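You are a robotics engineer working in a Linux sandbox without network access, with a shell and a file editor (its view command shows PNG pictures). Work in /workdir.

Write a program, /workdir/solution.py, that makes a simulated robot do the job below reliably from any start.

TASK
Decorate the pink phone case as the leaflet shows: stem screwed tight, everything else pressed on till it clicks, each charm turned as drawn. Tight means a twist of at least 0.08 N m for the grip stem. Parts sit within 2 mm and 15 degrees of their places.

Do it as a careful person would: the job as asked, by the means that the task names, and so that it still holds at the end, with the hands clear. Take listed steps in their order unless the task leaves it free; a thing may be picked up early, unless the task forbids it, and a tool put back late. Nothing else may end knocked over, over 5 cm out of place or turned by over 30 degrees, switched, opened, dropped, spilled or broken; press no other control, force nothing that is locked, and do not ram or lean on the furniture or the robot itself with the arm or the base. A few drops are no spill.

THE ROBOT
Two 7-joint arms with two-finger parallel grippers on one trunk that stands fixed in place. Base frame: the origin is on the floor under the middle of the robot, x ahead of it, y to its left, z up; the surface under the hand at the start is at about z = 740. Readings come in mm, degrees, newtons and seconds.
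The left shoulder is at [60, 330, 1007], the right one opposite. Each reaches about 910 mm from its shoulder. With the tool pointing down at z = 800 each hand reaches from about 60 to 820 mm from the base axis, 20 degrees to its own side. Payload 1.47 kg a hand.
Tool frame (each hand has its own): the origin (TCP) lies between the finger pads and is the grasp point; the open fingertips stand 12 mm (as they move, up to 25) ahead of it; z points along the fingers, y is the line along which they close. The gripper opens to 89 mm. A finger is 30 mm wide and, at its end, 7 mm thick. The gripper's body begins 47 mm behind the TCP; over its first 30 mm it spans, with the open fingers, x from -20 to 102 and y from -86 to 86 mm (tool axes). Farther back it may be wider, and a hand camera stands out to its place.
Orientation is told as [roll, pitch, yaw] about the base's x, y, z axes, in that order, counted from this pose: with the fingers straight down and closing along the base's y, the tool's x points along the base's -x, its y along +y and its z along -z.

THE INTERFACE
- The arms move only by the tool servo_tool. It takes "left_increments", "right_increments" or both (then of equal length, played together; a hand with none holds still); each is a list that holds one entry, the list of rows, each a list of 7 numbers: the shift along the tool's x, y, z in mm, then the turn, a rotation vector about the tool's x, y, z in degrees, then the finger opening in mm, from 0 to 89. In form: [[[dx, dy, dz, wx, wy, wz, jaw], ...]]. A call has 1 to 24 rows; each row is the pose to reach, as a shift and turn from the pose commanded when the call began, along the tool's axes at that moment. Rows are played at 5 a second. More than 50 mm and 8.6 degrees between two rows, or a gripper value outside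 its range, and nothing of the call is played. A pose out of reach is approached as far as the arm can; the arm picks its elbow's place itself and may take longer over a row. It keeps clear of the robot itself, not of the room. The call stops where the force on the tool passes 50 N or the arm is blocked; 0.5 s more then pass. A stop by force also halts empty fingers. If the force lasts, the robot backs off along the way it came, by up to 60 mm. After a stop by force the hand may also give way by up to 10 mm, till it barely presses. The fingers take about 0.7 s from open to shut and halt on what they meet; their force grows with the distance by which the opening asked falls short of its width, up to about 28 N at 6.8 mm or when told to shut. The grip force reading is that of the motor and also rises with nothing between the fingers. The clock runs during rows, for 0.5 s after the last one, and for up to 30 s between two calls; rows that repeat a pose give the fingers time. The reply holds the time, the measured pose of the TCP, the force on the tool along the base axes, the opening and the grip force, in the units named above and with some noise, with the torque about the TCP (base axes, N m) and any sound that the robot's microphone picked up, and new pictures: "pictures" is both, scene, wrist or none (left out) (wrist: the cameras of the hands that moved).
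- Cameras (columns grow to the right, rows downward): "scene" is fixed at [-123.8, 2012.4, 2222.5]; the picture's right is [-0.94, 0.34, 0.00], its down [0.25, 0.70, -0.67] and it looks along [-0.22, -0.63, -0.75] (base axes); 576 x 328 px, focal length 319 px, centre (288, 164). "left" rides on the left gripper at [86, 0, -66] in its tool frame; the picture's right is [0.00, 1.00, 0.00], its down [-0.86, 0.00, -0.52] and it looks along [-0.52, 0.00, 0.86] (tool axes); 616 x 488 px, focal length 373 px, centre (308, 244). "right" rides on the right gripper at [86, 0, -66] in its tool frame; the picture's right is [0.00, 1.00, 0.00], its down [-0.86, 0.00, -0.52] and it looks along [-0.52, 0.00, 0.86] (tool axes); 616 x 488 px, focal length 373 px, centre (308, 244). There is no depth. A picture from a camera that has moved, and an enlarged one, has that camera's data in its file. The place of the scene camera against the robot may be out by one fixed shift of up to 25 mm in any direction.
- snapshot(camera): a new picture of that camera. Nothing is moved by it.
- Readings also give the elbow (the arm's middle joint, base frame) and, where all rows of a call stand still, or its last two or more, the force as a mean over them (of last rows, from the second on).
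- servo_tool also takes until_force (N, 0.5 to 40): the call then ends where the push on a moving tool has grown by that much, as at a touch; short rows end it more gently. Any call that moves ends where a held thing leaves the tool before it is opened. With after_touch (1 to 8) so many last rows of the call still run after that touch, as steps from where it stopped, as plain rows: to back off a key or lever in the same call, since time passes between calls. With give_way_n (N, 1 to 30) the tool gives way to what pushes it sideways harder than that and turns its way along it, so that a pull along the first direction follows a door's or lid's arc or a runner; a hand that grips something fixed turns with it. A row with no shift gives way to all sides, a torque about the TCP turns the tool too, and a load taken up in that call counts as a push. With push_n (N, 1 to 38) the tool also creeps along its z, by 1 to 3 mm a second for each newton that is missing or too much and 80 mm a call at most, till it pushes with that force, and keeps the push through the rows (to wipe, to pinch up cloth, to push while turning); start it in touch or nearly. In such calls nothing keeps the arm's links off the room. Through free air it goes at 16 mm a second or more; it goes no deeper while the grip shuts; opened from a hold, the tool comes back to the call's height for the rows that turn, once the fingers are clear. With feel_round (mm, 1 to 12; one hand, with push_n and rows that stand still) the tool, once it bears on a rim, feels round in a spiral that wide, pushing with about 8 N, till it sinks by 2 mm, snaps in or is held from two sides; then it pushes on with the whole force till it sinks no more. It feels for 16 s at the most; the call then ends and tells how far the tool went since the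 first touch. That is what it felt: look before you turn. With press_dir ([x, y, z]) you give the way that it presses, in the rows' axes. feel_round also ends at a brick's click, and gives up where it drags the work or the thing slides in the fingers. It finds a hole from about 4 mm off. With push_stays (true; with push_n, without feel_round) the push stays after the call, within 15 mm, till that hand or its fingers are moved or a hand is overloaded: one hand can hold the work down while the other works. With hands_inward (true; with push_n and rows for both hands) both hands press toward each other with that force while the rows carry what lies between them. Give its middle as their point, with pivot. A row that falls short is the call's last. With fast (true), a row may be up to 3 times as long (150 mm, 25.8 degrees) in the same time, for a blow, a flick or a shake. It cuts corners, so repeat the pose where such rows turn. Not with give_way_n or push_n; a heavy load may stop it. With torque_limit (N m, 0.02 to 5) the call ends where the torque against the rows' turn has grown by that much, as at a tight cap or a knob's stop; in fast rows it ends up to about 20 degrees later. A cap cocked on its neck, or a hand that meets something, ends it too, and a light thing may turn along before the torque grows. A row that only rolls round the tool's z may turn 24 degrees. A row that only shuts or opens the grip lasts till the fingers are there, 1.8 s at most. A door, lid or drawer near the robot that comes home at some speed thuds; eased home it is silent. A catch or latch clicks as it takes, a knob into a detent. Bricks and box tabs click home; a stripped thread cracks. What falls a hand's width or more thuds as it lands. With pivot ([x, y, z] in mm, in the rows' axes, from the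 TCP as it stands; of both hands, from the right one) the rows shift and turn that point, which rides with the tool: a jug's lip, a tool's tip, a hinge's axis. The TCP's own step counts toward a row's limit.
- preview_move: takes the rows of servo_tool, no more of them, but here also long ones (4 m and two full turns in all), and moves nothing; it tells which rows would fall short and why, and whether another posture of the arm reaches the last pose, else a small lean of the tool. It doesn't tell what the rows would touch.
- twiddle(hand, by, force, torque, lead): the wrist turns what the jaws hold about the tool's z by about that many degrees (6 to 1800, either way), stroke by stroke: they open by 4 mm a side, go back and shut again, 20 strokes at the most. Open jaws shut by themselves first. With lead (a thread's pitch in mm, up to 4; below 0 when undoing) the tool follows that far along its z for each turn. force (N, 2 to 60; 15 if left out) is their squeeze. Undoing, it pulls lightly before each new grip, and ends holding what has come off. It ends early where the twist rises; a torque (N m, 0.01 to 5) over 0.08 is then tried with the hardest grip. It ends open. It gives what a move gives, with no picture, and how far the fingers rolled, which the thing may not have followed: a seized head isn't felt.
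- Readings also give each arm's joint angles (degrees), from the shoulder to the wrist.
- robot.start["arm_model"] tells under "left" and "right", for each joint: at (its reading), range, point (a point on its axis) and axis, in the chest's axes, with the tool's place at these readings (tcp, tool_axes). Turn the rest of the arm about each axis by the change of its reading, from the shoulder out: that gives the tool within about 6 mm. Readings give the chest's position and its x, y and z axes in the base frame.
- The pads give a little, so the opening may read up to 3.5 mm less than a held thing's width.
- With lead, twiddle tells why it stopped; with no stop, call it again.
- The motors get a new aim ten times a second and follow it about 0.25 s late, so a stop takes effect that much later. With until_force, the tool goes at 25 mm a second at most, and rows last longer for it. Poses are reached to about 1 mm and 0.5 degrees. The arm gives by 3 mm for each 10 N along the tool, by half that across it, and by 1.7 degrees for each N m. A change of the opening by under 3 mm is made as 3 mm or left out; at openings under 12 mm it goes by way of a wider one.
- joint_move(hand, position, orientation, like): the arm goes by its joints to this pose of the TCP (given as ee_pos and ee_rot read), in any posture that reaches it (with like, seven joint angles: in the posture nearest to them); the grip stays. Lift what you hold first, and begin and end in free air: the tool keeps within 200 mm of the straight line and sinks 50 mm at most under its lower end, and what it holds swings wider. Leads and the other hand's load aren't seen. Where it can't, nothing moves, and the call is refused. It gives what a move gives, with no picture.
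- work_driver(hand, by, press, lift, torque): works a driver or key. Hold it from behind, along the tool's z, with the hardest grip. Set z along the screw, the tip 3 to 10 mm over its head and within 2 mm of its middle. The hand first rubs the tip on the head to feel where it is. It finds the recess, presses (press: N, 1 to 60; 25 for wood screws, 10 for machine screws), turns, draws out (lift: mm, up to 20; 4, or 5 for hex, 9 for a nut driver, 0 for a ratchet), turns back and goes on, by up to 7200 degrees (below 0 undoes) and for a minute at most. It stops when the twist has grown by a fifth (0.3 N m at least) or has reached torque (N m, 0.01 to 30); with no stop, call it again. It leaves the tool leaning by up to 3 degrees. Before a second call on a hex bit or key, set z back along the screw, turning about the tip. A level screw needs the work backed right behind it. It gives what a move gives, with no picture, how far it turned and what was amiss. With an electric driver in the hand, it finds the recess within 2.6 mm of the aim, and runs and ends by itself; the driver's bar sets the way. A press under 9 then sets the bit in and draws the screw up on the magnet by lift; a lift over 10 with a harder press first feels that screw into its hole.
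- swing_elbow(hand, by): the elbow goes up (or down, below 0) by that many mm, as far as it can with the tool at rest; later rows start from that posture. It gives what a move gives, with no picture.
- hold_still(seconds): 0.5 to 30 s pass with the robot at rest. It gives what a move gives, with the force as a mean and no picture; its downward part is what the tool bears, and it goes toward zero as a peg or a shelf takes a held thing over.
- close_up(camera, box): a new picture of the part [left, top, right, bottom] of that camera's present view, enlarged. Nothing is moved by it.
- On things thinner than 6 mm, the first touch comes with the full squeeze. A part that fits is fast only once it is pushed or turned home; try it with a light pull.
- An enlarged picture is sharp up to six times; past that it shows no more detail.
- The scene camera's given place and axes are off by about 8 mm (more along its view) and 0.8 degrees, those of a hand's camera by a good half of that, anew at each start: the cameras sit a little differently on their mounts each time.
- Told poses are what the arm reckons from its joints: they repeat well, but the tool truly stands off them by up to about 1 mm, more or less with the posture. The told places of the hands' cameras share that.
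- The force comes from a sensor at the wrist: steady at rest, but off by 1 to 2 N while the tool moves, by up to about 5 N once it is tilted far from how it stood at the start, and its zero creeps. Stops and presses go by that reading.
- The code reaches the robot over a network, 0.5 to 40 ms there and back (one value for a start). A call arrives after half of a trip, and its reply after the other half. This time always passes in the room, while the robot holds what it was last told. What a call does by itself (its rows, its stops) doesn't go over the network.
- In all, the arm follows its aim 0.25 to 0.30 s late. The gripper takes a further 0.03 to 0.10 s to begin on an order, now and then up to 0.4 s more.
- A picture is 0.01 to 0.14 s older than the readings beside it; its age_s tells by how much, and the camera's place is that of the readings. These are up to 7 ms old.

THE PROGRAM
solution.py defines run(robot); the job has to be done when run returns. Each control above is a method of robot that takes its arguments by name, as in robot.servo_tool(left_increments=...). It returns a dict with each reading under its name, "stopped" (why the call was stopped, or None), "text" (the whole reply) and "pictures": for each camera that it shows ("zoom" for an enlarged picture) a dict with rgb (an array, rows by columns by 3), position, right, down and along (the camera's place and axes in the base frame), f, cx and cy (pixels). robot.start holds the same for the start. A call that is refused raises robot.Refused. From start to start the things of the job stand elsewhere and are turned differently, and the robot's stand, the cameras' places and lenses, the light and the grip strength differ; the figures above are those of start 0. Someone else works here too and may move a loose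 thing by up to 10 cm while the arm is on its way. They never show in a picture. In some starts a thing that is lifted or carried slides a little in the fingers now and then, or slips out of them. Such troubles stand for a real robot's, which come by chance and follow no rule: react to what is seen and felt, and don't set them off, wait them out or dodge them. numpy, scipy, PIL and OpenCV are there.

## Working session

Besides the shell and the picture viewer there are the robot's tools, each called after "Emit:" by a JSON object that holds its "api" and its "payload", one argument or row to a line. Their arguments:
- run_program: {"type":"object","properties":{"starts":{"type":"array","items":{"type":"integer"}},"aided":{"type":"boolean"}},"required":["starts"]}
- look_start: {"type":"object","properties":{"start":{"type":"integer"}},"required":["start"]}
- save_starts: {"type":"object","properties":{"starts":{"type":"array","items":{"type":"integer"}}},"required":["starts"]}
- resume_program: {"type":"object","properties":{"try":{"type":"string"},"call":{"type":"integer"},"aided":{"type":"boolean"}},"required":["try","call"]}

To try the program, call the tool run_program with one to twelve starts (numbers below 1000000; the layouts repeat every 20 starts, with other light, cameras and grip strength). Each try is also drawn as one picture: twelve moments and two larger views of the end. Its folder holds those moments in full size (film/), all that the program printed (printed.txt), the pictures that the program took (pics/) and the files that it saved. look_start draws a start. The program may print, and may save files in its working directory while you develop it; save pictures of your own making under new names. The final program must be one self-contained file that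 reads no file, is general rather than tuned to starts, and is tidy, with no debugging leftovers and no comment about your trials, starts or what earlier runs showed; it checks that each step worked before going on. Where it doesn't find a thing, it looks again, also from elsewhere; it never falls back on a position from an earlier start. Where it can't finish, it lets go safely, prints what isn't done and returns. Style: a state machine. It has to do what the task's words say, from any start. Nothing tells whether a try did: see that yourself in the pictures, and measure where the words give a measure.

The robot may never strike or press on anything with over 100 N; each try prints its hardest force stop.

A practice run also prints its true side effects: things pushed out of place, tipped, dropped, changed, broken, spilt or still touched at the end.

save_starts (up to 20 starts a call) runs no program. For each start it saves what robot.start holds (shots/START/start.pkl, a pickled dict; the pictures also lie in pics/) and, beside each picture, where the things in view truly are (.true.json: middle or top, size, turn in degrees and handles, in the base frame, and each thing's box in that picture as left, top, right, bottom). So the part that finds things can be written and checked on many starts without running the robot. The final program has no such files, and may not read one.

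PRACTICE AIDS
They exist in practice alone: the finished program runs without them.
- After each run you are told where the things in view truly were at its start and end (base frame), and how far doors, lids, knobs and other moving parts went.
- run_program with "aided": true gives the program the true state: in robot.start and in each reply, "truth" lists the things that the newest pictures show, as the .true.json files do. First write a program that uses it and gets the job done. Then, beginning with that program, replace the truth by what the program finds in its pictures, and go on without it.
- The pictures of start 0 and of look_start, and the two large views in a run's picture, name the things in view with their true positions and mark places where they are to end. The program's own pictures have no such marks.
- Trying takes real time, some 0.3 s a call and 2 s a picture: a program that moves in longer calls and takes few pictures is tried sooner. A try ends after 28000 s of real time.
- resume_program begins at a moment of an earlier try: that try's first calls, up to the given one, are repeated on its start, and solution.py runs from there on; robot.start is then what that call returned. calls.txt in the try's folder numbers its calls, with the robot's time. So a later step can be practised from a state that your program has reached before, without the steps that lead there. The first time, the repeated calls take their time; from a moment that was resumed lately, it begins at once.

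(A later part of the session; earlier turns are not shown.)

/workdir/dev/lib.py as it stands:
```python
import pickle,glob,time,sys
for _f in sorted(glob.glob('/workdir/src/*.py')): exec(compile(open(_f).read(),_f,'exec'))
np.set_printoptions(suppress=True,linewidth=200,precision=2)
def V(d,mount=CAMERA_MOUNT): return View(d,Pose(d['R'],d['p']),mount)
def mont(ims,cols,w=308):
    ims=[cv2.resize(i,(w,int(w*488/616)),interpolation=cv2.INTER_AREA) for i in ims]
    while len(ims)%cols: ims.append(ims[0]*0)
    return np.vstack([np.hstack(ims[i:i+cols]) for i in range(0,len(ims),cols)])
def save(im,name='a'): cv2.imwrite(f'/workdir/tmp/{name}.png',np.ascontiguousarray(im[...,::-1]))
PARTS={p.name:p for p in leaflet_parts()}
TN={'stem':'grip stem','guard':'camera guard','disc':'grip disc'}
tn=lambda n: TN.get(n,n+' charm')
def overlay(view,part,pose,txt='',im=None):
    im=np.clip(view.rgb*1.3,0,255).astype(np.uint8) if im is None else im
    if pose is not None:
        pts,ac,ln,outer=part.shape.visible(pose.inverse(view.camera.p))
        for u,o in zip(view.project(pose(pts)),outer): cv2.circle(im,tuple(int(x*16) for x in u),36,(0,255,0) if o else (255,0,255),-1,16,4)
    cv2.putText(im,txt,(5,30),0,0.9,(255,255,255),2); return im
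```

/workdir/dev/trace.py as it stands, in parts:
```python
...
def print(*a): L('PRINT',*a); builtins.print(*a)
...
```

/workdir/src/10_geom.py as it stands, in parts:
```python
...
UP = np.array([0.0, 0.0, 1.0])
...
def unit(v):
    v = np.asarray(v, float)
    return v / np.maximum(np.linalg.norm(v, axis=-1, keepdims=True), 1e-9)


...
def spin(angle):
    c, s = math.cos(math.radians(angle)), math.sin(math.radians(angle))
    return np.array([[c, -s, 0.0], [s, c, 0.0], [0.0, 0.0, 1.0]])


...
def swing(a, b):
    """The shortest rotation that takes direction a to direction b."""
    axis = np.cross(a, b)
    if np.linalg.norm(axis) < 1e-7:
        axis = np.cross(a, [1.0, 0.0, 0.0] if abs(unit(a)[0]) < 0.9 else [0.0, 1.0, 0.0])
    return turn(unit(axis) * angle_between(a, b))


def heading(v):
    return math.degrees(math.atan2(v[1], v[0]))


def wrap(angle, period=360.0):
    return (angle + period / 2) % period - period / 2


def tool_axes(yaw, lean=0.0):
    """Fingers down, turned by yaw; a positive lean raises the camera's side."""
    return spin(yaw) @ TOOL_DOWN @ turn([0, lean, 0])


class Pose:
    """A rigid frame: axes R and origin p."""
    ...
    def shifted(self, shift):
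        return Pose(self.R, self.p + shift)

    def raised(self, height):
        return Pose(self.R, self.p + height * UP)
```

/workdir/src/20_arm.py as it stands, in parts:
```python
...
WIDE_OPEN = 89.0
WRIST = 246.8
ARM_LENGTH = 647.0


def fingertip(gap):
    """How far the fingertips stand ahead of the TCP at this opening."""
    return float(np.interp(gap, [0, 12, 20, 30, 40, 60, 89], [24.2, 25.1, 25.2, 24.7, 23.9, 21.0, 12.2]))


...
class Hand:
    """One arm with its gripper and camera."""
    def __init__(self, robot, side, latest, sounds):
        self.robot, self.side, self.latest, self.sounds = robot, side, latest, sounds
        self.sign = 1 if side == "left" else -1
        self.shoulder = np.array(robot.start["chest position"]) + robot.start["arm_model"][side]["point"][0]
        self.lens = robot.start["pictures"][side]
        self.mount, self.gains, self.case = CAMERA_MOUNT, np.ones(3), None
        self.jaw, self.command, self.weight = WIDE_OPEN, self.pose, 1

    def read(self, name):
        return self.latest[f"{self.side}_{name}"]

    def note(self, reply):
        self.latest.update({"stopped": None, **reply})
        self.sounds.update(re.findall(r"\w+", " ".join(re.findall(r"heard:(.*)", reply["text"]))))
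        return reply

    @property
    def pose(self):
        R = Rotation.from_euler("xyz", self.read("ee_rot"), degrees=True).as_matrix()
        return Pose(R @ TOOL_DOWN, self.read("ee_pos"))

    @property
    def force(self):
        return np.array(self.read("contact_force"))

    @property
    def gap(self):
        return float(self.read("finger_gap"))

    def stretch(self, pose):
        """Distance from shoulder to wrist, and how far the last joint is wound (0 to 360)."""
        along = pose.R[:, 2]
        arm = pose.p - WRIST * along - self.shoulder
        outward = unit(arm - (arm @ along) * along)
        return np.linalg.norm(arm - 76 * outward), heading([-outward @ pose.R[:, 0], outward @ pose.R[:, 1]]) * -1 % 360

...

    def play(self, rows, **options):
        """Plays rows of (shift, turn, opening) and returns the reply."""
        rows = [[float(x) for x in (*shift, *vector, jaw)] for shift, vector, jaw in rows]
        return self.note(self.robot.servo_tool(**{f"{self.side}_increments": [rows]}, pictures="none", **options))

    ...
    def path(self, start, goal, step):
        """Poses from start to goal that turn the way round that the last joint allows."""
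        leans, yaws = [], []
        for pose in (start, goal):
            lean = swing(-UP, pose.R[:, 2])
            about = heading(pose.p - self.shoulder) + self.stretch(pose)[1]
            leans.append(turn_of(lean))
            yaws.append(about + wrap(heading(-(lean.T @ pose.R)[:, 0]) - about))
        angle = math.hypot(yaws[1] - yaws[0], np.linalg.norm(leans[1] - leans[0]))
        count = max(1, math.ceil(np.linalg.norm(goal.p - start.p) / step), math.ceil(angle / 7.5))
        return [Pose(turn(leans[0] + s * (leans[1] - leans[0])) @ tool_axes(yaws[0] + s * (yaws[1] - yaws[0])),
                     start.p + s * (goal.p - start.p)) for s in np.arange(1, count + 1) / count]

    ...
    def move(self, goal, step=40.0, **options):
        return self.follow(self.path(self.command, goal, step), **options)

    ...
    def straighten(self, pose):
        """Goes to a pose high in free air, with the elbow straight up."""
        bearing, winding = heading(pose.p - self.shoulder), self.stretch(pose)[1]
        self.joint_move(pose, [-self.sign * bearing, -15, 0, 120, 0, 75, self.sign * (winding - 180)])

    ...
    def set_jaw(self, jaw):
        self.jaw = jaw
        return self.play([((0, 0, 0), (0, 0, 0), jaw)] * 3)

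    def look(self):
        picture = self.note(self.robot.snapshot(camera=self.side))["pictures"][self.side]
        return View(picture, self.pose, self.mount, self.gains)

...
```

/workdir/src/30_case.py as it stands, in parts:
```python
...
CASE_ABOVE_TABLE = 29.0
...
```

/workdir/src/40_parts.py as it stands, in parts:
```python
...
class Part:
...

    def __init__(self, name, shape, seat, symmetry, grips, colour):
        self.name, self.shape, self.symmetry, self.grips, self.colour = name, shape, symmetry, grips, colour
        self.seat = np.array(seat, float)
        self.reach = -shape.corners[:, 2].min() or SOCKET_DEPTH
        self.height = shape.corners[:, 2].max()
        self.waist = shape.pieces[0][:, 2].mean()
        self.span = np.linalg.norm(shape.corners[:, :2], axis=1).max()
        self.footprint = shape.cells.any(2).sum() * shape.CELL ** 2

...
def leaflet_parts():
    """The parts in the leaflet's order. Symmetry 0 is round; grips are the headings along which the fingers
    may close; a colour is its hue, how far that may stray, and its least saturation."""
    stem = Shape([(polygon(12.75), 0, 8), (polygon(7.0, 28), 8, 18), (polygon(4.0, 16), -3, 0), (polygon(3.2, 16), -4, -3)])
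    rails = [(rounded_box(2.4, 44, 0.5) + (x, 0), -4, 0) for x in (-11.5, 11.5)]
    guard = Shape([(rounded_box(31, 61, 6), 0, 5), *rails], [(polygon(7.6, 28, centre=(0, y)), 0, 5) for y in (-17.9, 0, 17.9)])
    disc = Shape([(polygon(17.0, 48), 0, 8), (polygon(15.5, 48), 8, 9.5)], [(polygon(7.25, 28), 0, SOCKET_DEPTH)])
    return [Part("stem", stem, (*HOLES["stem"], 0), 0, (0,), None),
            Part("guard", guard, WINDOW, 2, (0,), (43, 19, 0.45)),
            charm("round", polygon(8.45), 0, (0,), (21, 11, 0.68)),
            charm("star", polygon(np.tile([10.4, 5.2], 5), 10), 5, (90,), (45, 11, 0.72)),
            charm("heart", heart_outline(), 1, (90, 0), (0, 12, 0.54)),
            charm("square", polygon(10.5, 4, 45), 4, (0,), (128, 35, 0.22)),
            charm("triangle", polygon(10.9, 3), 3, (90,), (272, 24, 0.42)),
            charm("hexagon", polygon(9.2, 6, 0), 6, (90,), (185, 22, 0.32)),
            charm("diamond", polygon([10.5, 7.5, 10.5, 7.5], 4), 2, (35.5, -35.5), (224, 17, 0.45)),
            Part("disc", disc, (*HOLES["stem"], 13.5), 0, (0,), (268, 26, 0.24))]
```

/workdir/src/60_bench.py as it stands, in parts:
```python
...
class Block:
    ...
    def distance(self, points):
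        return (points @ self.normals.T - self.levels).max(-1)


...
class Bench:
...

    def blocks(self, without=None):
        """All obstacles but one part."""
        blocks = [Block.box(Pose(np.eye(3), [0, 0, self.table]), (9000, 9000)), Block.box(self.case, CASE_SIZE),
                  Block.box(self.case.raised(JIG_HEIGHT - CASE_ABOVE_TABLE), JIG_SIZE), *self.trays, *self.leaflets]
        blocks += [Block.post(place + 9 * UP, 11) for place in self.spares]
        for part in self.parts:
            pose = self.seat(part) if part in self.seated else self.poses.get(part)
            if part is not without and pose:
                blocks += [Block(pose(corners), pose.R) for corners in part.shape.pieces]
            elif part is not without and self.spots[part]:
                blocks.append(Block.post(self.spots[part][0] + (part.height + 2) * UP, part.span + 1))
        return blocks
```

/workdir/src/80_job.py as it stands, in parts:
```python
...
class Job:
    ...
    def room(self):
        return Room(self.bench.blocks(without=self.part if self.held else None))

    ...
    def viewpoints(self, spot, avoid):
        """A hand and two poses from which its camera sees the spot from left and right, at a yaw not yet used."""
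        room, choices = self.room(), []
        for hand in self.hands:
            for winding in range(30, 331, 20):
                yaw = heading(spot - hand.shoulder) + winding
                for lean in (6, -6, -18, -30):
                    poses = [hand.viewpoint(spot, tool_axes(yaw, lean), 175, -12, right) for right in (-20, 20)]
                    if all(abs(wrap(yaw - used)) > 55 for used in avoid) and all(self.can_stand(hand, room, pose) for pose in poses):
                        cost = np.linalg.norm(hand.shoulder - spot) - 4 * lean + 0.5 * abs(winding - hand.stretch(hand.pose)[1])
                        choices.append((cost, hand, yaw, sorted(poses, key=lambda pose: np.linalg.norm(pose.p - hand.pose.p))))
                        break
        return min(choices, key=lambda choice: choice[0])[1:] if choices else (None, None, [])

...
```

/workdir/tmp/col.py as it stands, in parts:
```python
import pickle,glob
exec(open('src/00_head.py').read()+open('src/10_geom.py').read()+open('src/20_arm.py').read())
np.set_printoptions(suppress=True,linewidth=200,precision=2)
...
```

View /workdir/tmp/a.png

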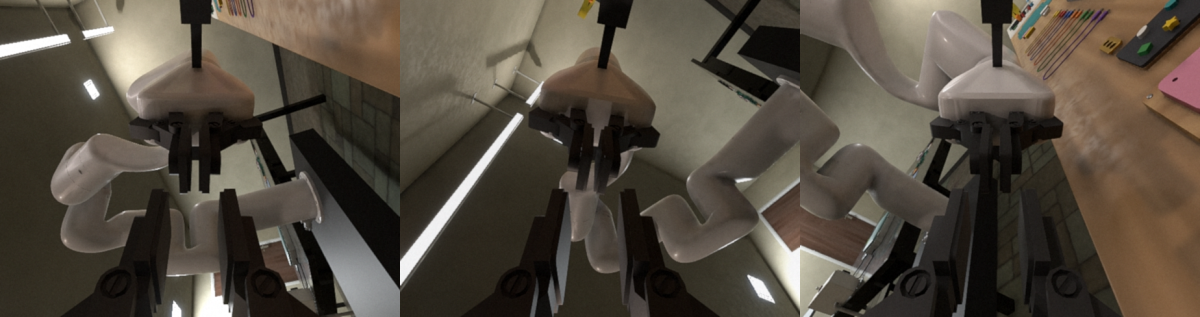

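```bash
cd /workdir
python - <<'E'
p='src/20_arm.py'; s=open(p).read()
s=s.replace("""WRIST = 246.8
ARM_LENGTH = 647.0
""","""UPPER_ARM, FOREARM, WRIST_OFFSET, WRIST = 297.0, 351.0, 76.0, 246.8
ARM_LENGTH = 647.0
""")
old=s[s.index("    def stretch(self, pose):"):s.index("    def play(self")]
new='''    def posture(self, pose):
        """With the elbow up: the distance from shoulder to wrist, how far the last joint is wound (0 to 360),
        and the sine of the wrist's bend."""
        along = pose.R[:, 2]
        forearm = arm = pose.p - WRIST * along - self.shoulder
        ahead = arm - (arm @ along) * along
        for _ in range(2):
            span = arm - WRIST_OFFSET * unit(forearm - (forearm @ along) * along)
            length = math.sqrt(span @ span)
            droop = math.acos(min(1.0, max(-1.0, (length ** 2 + FOREARM ** 2 - UPPER_ARM ** 2) / (2 * length * FOREARM))))
            forearm = math.cos(droop) * span / length + math.sin(droop) * unit(span * span[2] - length ** 2 * UP)
        x, y, _ = forearm @ pose.R
        return length, heading([-x, -y]) % 360, math.copysign(math.hypot(x, y), forearm @ ahead)

    def winding(self, pose):
        return self.posture(pose)[1]

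    def reaches(self, pose):
        length, winding, bend = self.posture(pose)
        return 200 < length < ARM_LENGTH - 5 and 22 < winding < 338 and bend > 0.3

'''
s=s.replace(old,new)
s=s.replace("self.stretch(pose)[1]","self.winding(pose)")
s=s.replace("        self.jaw, self.command, self.weight = WIDE_OPEN, self.pose, 1\n","        self.jaw, self.command, self.weight = WIDE_OPEN, self.pose, 1\n        self.held, self.held_gap = None, 0.0\n")
s=s.replace('''    def posture(self, pose):''','''    @property
    def holding(self):
        return self.held is not None and self.gap > 0.7 * self.held_gap

    def posture(self, pose):''')
s=s.replace('''    def look(self):''','''    def let_go(self, margin):
        self.held = None
        self.set_jaw(min(self.gap + 2 * margin, WIDE_OPEN))

    def withdraw(self, distance=12.0, height=28.0):
        """Backs off along the fingers, then rises. Returns why it was stopped, or None."""
        return (self.move(self.command.shifted(-distance * self.command.R[:, 2]), distance / 4, until_force=5)
                or self.move(self.command.raised(height), 10, until_force=8))

    def look(self):''')
open(p,'w').write(s)
E
cat > tmp/t5.py <<'E'
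exec(open('/workdir/dev/lib.py').read())
class R: start=pickle.load(open('/workdir/shots/0/start.pkl','rb'))
H={s:Hand(R,s,dict(R.start),set()) for s in ('left','right')}
for s,ws,j7 in (('left',(180,230,120),(-49.3,.8,-109.3)),('right',(180,140,240),(-49.4,-9.4,-109.2))):
    h=H[s]
    for w,j in zip(ws,j7):
        P=Pose(swing(-UP,[0,-h.sign,0])@tool_axes(w+h.sign*20),[430,h.sign*85,900]); print(s,np.array(h.posture(P)),180+h.sign*j)
for k in (0,3,12,15):
    R.start=pickle.load(open(f'/workdir/shots/{k}/start.pkl','rb'))
    for s in H:
        h=Hand(R,s,dict(R.start),set()); print(np.array(h.posture(h.pose)),180+h.sign*h.read('joint angles')[6],math.sin(math.radians(h.read('joint angles')[5])))
h=H['left']
for lean in (-40,-20,0,20,30,40,50): print(lean,np.array(h.posture(Pose(tool_axes(-40,-lean),[400,50,780]))),tool_axes(-40,-lean)[:,2])
t=time.time()
for _ in range(1000): h.posture(P)
print(time.time()-t)
E
python tmp/t5.py
```

```text
left [344.85 143.47   1.  ] 130.7
left [344.85 193.47   1.  ] 180.8
left [344.85  83.47   1.  ] 70.7
right [344.85 216.53   1.  ] 229.4
right [344.85 176.53   1.  ] 189.4
right [344.85 276.53   1.  ] 289.2
[421.07  26.27   0.99] 28.19999999999999 0.9232102171129809
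[428.88 341.42   1.  ] 319.2 0.9976842788356053
[438.7   17.06   0.99] 44.400000000000006 0.9990482215818578
[476.13 328.81   1.  ] 329.1 0.9668233886044594
[454.38  36.92   1.  ] 37.19999999999999 0.985996037070505
[411.89 340.35   1.  ] 318.2 0.9871362650729879
[448.25  35.52   1.  ] 36.400000000000006 0.9876883405951378
[411.47 354.99   0.99] 334.6 0.9711342799096361
-40 [540.98 359.66   0.98] [-0.49  0.41 -0.77]
-20 [454.49 359.62   0.96] [-0.26  0.22 -0.94]
0 [364.99 359.47   0.7 ] [ 0.  0. -1.]
20 [285.43 359.02   0.2 ] [ 0.26 -0.22 -0.94]
30 [383.61 359.42   0.28] [ 0.38 -0.32 -0.87]
40 [340.21 336.9    0.02] [ 0.49 -0.41 -0.77]
50 [300.43 181.63  -0.27] [ 0.59 -0.49 -0.64]
0.03629446029663086
```

```bash
cd /workdir && python - <<'E'
p='src/20_arm.py'; s=open(p).read()
s=s.replace("""UPPER_ARM, FOREARM, WRIST_OFFSET, WRIST = 297.0, 351.0, 76.0, 246.8
""","""UPPER_ARM, FOREARM, WRIST_OFFSET, WRIST = 297.0, 351.0, 76.0, 246.8
FOREARM_CRANK = math.radians(12.8)
""")
old=s[s.index("        along = pose.R[:, 2]\n        forearm"):s.index("    def winding(")]
new='''        along = pose.R[:, 2]
        forearm = arm = pose.p - WRIST * along - self.shoulder
        ahead = arm - (arm @ along) * along
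        for _ in range(2):
            span = arm - math.copysign(WRIST_OFFSET, forearm @ ahead) * unit(forearm - (forearm @ along) * along)
            length = math.sqrt(span @ span)
            droop = FOREARM_CRANK + math.acos(min(1.0, (length ** 2 + FOREARM ** 2 - UPPER_ARM ** 2) / (2 * length * FOREARM)))
            forearm = math.cos(droop) * span / length + math.sin(droop) * unit(span * span[2] - length ** 2 * UP)
        x, y, _ = forearm @ pose.R
        return length, heading([-x, -y]) % 360, math.copysign(math.hypot(x, y), forearm @ ahead)

'''
s=s.replace(old,new)
open(p,'w').write(s)
E
python tmp/t5.py; grep -h "joint angles" runs/024_start7/calls.txt | head -2; head -c 600 runs/024_start7/calls.txt
```

```text
left [360.78 132.83   1.  ] 130.7
left [360.78 182.83   1.  ] 180.8
left [360.78  72.83   1.  ] 70.7
right [360.78 227.17   1.  ] 229.4
right [360.78 187.17   1.  ] 189.4
right [360.78 287.17   1.  ] 289.2
[421.07  26.27   0.92] 28.19999999999999 0.9232102171129809
[428.88 341.4    0.99] 319.2 0.9976842788356053
[438.7   17.06   1.  ] 44.400000000000006 0.9990482215818578
[476.13 328.79   0.97] 329.1 0.9668233886044594
[454.38  36.92   0.99] 37.19999999999999 0.985996037070505
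[411.89 340.35   0.97] 318.2 0.9871362650729879
[448.25  35.52   0.99] 36.400000000000006 0.9876883405951378
[411.47 354.99   0.95] 334.6 0.9711342799096361
-40 [540.98 359.71   1.  ] [-0.49  0.41 -0.77]
-20 [454.49 359.66   0.87] [-0.26  0.22 -0.94]
0 [364.99 359.47   0.52] [ 0.  0. -1.]
20 [286.33 212.07  -0.03] [ 0.26 -0.22 -0.94]
30 [256.46 180.49  -0.35] [ 0.38 -0.32 -0.87]
40 [239.9  179.98  -0.65] [ 0.49 -0.41 -0.77]
50 [238.91 179.75  -0.88] [ 0.59 -0.49 -0.64]
0.034677982330322266
1 1.4 s servo_tool
2 1.4 s snapshot
3 2.8 s servo_tool
4 2.8 s snapshot
5 4.2 s servo_tool
6 4.2 s snapshot
7 5.6 s servo_tool
8 5.6 s snapshot
9 6.7 s swing_elbow
10 10.8 s servo_tool
11 11.9 s swing_elbow
12 14.3 s servo_tool
13 14.3 s snapshot
14 16.1 s servo_tool
15 16.1 s snapshot
16 19.1 s servo_tool
17 19.1 s snapshot
18 20.5 s servo_tool
19 20.5 s snapshot
20 23.5 s servo_tool
21 23.5 s snapshot
22 25.1 s servo_tool
23 25.1 s snapshot
24 28.2 s servo_tool
25 29.3 s swing_elbow
26 30.3 s swing_elbow
27 33.8 s servo_tool
28 33.8 s snapshot
29 35.4 s servo_tool
30 35.4 s snapshot
31 38.4 
```

```bash
cd /workdir && python - <<'E'
p='src/20_arm.py'; s=open(p).read()
s=s.replace("and bend > 0.3","and bend > 0.2")
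open(p,'w').write(s)

p='src/40_parts.py'; s=open(p).read()
s=s.replace('''    def __init__(self, name, shape, seat, symmetry, grips, colour):
        self.name, self.shape, self.symmetry, self.grips, self.colour = name, shape, symmetry, grips, colour
''','''    def __init__(self, name, shape, seat, symmetry, grips, stub, colour):
        self.name, self.shape, self.symmetry, self.grips, self.stub, self.colour = name, shape, symmetry, grips, stub, colour
''')
s=s.replace("symmetry, grips, colour)\n\n\ndef leaflet","symmetry, grips, (5.0, 0), colour)\n\n\ndef leaflet")
s=s.replace('''grips are the headings along which the fingers
    may close; a colour is its hue, how far that may stray, and its least saturation."""''','''grips are the headings along which the fingers may
    close on the head; a stub is what they can take from below: its width, and the level up to which they come;
    a colour is its hue, how far that may stray, and its least saturation."""''')
s=s.replace('''0), 0, (0,), None),''','''0), 0, (0,), (8.0, 0), None),''')
s=s.replace('''WINDOW, 2, (0,), (43''','''WINDOW, 2, (0,), (25.4, 0), (43''')
s=s.replace('''13.5), 0, (0,), (268''','''13.5), 0, (0,), (34.0, 2), (268''')
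open(p,'w').write(s)

p='src/60_bench.py'; s=open(p).read()
s=s.replace('''    def blocks(self, without=None):''','''    def near_seat(self, part, pose, sideways, above):
        miss = pose.p - self.case(part.seat)
        return pose.tilt < 15 and math.hypot(*miss[:2]) < sideways and miss[2] < above

    def twist(self, part, pose):
        """By how many degrees the part is turned otherwise than drawn."""
        return abs(wrap(heading(pose.R[:, 0]) - heading(self.case.R[:, 0]), 360 / part.symmetry)) if part.symmetry else 0.0

    def free_spots(self, part):
        """Points on the table in front of the case with room for the part, the roomiest first."""
        blocks = self.blocks(without=part)[1:]
        spots = [self.case.p + (x, y, -CASE_ABOVE_TABLE) for x in (-150, -180) for y in range(-120, 121, 40)]
        rated = [(min(min(block.distance(spot) if block.distance(spot) > 0 else 0 for block in blocks), 45)
                  - 0.03 * abs(spot[1]), spot) for spot in spots]
        return [spot for room, spot in sorted(rated, key=lambda pair: -pair[0]) if room > part.span + 8]

    def blocks(self, without=None):''')
s=s.replace("min(min(block.distance(spot) if block.distance(spot) > 0 else 0 for block in blocks), 45)\n                  - 0.03 * abs(spot[1]), spot)","min(45, *(block.distance(spot) for block in blocks)) - 0.03 * abs(spot[1]), spot)")
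open(p,'w').write(s)
E
cat > src/70_plan.py <<'E'


# ---------------------------------------------------------------- choosing grips and ways

PICK_MARGIN = 4.0
RELEASE_MARGIN = 2.5
PITCHES = (0, -5, 5, -10, 10, -16, 16, -23, 23, -30, 30)
DEPTHS = (1.5, 0.8, 0.0, -1.0)
HAND_BODY = np.array([(x, y, z) for xs, ys, z in (((-28, 40, 110), (-94, 0, 94), -39), ((122,), (-30, 30), -45),
                                                  ((-68,), (-50, 50), -90), ((-60, 60), (-60, 60), -200))
                      for x in xs for y in ys], float)


def hand_points(narrow, wide):
    """Points round the hand, in tool axes, while its opening goes from narrow to wide."""
    tip, half = fingertip(narrow), wide / 2
    profile = [(narrow / 2, tip), (half + 2, tip), (half + 7, tip), (half + 9.5, tip - 3.5), (half + 12, tip - 7),
               (half + 14, tip - 11), (half + 20, tip - 20), (half + 32, tip - 38)]
    return np.vstack([[(x, side * y, z) for x in np.linspace(-15, 15, 7) for y, z in profile for side in (-1, 1)], HAND_BODY])


class Room:
    """Tells how far points stay from a set of blocks; height counts double, as it is known better."""

    def __init__(self, blocks):
        double = np.array([1.0] * 12 + [2.0, 2.0])
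        self.normals = np.vstack([block.normals * double[:, None] for block in blocks]).T
        self.levels = np.concatenate([block.levels * double for block in blocks])

    def __call__(self, points):
        return (points @ self.normals - self.levels).reshape(len(points), -1, 14).max(2).min()


class Grip:
    """A way to hold a part: the tool's pose in the part's frame, the width between the pads, how much less
    that may turn out to be, and the opening with which the fingers come."""

    def __init__(self, tool, width, give, opening):
        self.tool, self.width, self.give, self.opening = tool, width, give, opening
        self.from_below = tool.R[2, 2] > 0
        self.picking = tool(hand_points(width, opening))
        self.placing = tool(hand_points(width, width + 2 * RELEASE_MARGIN))


def contacts(part, closing):
    """Pads that close along this heading: the point between them, their distance, and how far their contacts are askew."""
    axes = spin(closing)
    across, along = (part.shape.pieces[0] @ axes)[:, :2].T
    near, far = along[across < across.min() + 0.4], along[across > across.max() - 0.4]
    middle = axes @ [(across.min() + across.max()) / 2, (near.mean() + far.mean()) / 2, part.waist]
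    return middle, np.ptp(across), max(0, near.min() - far.max(), far.min() - near.max())


def head_grips(part, pitches=PITCHES, depths=DEPTHS, rough=False):
    """The ways to hold a part's head from above as (cost, grip), the surest first.
    Rough ones close along any heading, and may turn the part."""
    closings = [(2.5 * (part.name == "heart") * k, closing, 2.0) for k, closing in enumerate(part.grips)]
    if rough and part.symmetry:
        closings += [(2 + 0.5 * contacts(part, closing)[2], closing, 4.0) for closing in range(0, 180, 6)
                     if closing < 360 / part.symmetry]
    choices = sorted((cost + 0.12 * abs(pitch) + 0.012 * shift ** 2 + 0.9 * (1.5 - depth), closing + flip, pitch, shift, depth, give)
                     for cost, closing, give in closings for flip in ((0, 180) if part.symmetry % 2 else (0,))
                     for pitch in pitches for shift in (0, -3, 3, -7, 7, -10, 10) for depth in depths)
    for cost, closing, pitch, shift, depth, give in choices:
        middle, width, _ = contacts(part, closing)
        R = tool_axes(closing - 90, pitch)
        yield cost, Grip(Pose(R, middle - R @ [shift, 0, fingertip(width) - depth]), width, give, width + 2 * PICK_MARGIN)


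def stub_grips(part):
    """The ways to hold a part from below as (cost, grip). Round parts are held crosswise to their head's grip."""
    width, level = part.stub
    closings = (0,) if part.name == "guard" else range(0, 360 // part.symmetry, 15) if part.symmetry else (90,)
    for shift in (0, -4, 4, -8, 8, -11, 11):
        for closing in closings:
            R = spin(closing - 90)
            tool = Pose(R, R @ [-shift, 0, level - 0.3 - fingertip(width)])
            yield 0.012 * shift ** 2, Grip(tool, width, 2.5, width + (3.6 if part.name == "guard" else 6))


class Plan:
    """A hand, its grip, the part's poses where it is taken and where it is brought, and the state that follows there."""

    def __init__(self, hand, grip, source, target, then):
        self.hand, self.grip, self.source, self.target, self.then = hand, grip, source, target, then
        self.retries = 0


def sites(hand, room, grip, points, poses):
    """The poses of a part at which the hand can hold it, each as (cost, winding of the last joint, pose)."""
    found = []
    for pose in poses:
        clearance = room(pose(points))
        tool = pose @ grip.tool
        if clearance > 1.0 and hand.reaches(tool) and hand.reaches(tool.raised(45)):
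            length, winding, _ = hand.posture(tool)
            strain = 0.004 * max(0, length - 450) + 0.02 * max(0, abs(winding - 180) - 125)
            found.append((0.4 * max(0, 5 - clearance) ** 2 + strain, winding, pose))
    return found


def plan_move(room, grips, sources, targets, then, limit=14.0):
    """The best plan that takes a part from one of the sources to one of a hand's targets, or None."""
    best = None
    for cost, grip in grips:
        if cost > limit:
            break
        for hand, poses in targets.items():
            picks = sites(hand, room, grip, grip.picking, sources)
            puts = sites(hand, room, grip, grip.placing, poses) if picks else []
            for pick_cost, wound, pick in picks:
                for put_cost, unwound, put in puts:
                    total = cost + pick_cost + put_cost + 0.003 * abs(wound - unwound)
                    if total < limit:
                        limit, best = total, Plan(hand, grip, pick, put, then)
    return best


def plan_nudge(hands, room, part, pose, preferred):
    """A hand and the two poses between which a side of its shut fingers pushes against the top of the part, or None."""
    body, fingers = pose(part.shape.bulk), hand_points(0, 0)
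    level = body[:, 2].max() - 2.8
    crest, height = body[body[:, 2] > level], level - body[:, 2].min()
    choices = []
    for veer in (0, 15, -15, 180, 45, -45, 90, -90, 135, -135):
        way = spin(preferred + veer)[:, 0]
        behind = crest.mean(0) + way * (((crest - crest.mean(0)) @ way).min() - 3)
        blocked = room(body[::7] + 0.6 * height * way + 2.5 * UP) < 0
        for flip in (0, 180):
            for lean in (0, -10, 10, -20, 20):
                R = tool_axes(preferred + veer + flip, lean)
                edge = R @ [math.copysign(15, way @ R[:, 0]), 0, fingertip(0)]
                start = Pose(R, [*behind[:2], level] - edge)
                end = start.shifted((0.5 * height + 7) * way)
                if min(room(start(fingers)), room(end(fingers))) > 1:
                    choices += [(len(choices) * 1e-3 + abs(wrap(veer, 180)) / 20 + 2 * (abs(veer) > 90) + abs(lean) / 10 + 5 * blocked
                                 + hand.posture(start)[0] / 500, hand, start, end)
                                for hand in hands if hand.reaches(start.raised(30)) and hand.reaches(end)]
    return min(choices, key=lambda choice: choice[0])[1:] if choices else None


def route(hand, room, goal, load):
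    """The lowest way up, across and down to the goal that keeps the hand and its load clear, or None.
    A load is carried gently."""
    here = hand.command
    points = np.vstack([hand_points(min(hand.gap, hand.jaw, 40), max(hand.gap, hand.jaw)), *load])
    for lift in (0, 10, 20, 35, 50, 70, 100, 140, 190, 250, 320):
        level = min(here.p[2], goal.p[2]) + lift
        corners = [here, *(pose.raised(max(level - pose.p[2], 0)) for pose in (here, goal)), goal]
        across = hand.path(corners[1], corners[2], 8)
        if all(room(pose(points)) > 20 and hand.posture(pose)[0] < ARM_LENGTH for pose in across):
            legs = [hand.path(a, b, 12 if load else step) for a, b, step in zip(corners, corners[1:], (20, 36, 20))
                    if np.linalg.norm(a.p - b.p) > 1 or b is corners[2]]
            return [pose for leg in legs for pose in leg + leg[-1:]]
    return None
E
python - <<'E'
p='/workdir/src/70_plan.py'; s=open(p).read()
s=s.replace("(len(choices) * 1e-3 + abs(wrap","(abs(wrap")
open(p,'w').write(s)
E
```

```text
(no output)
```

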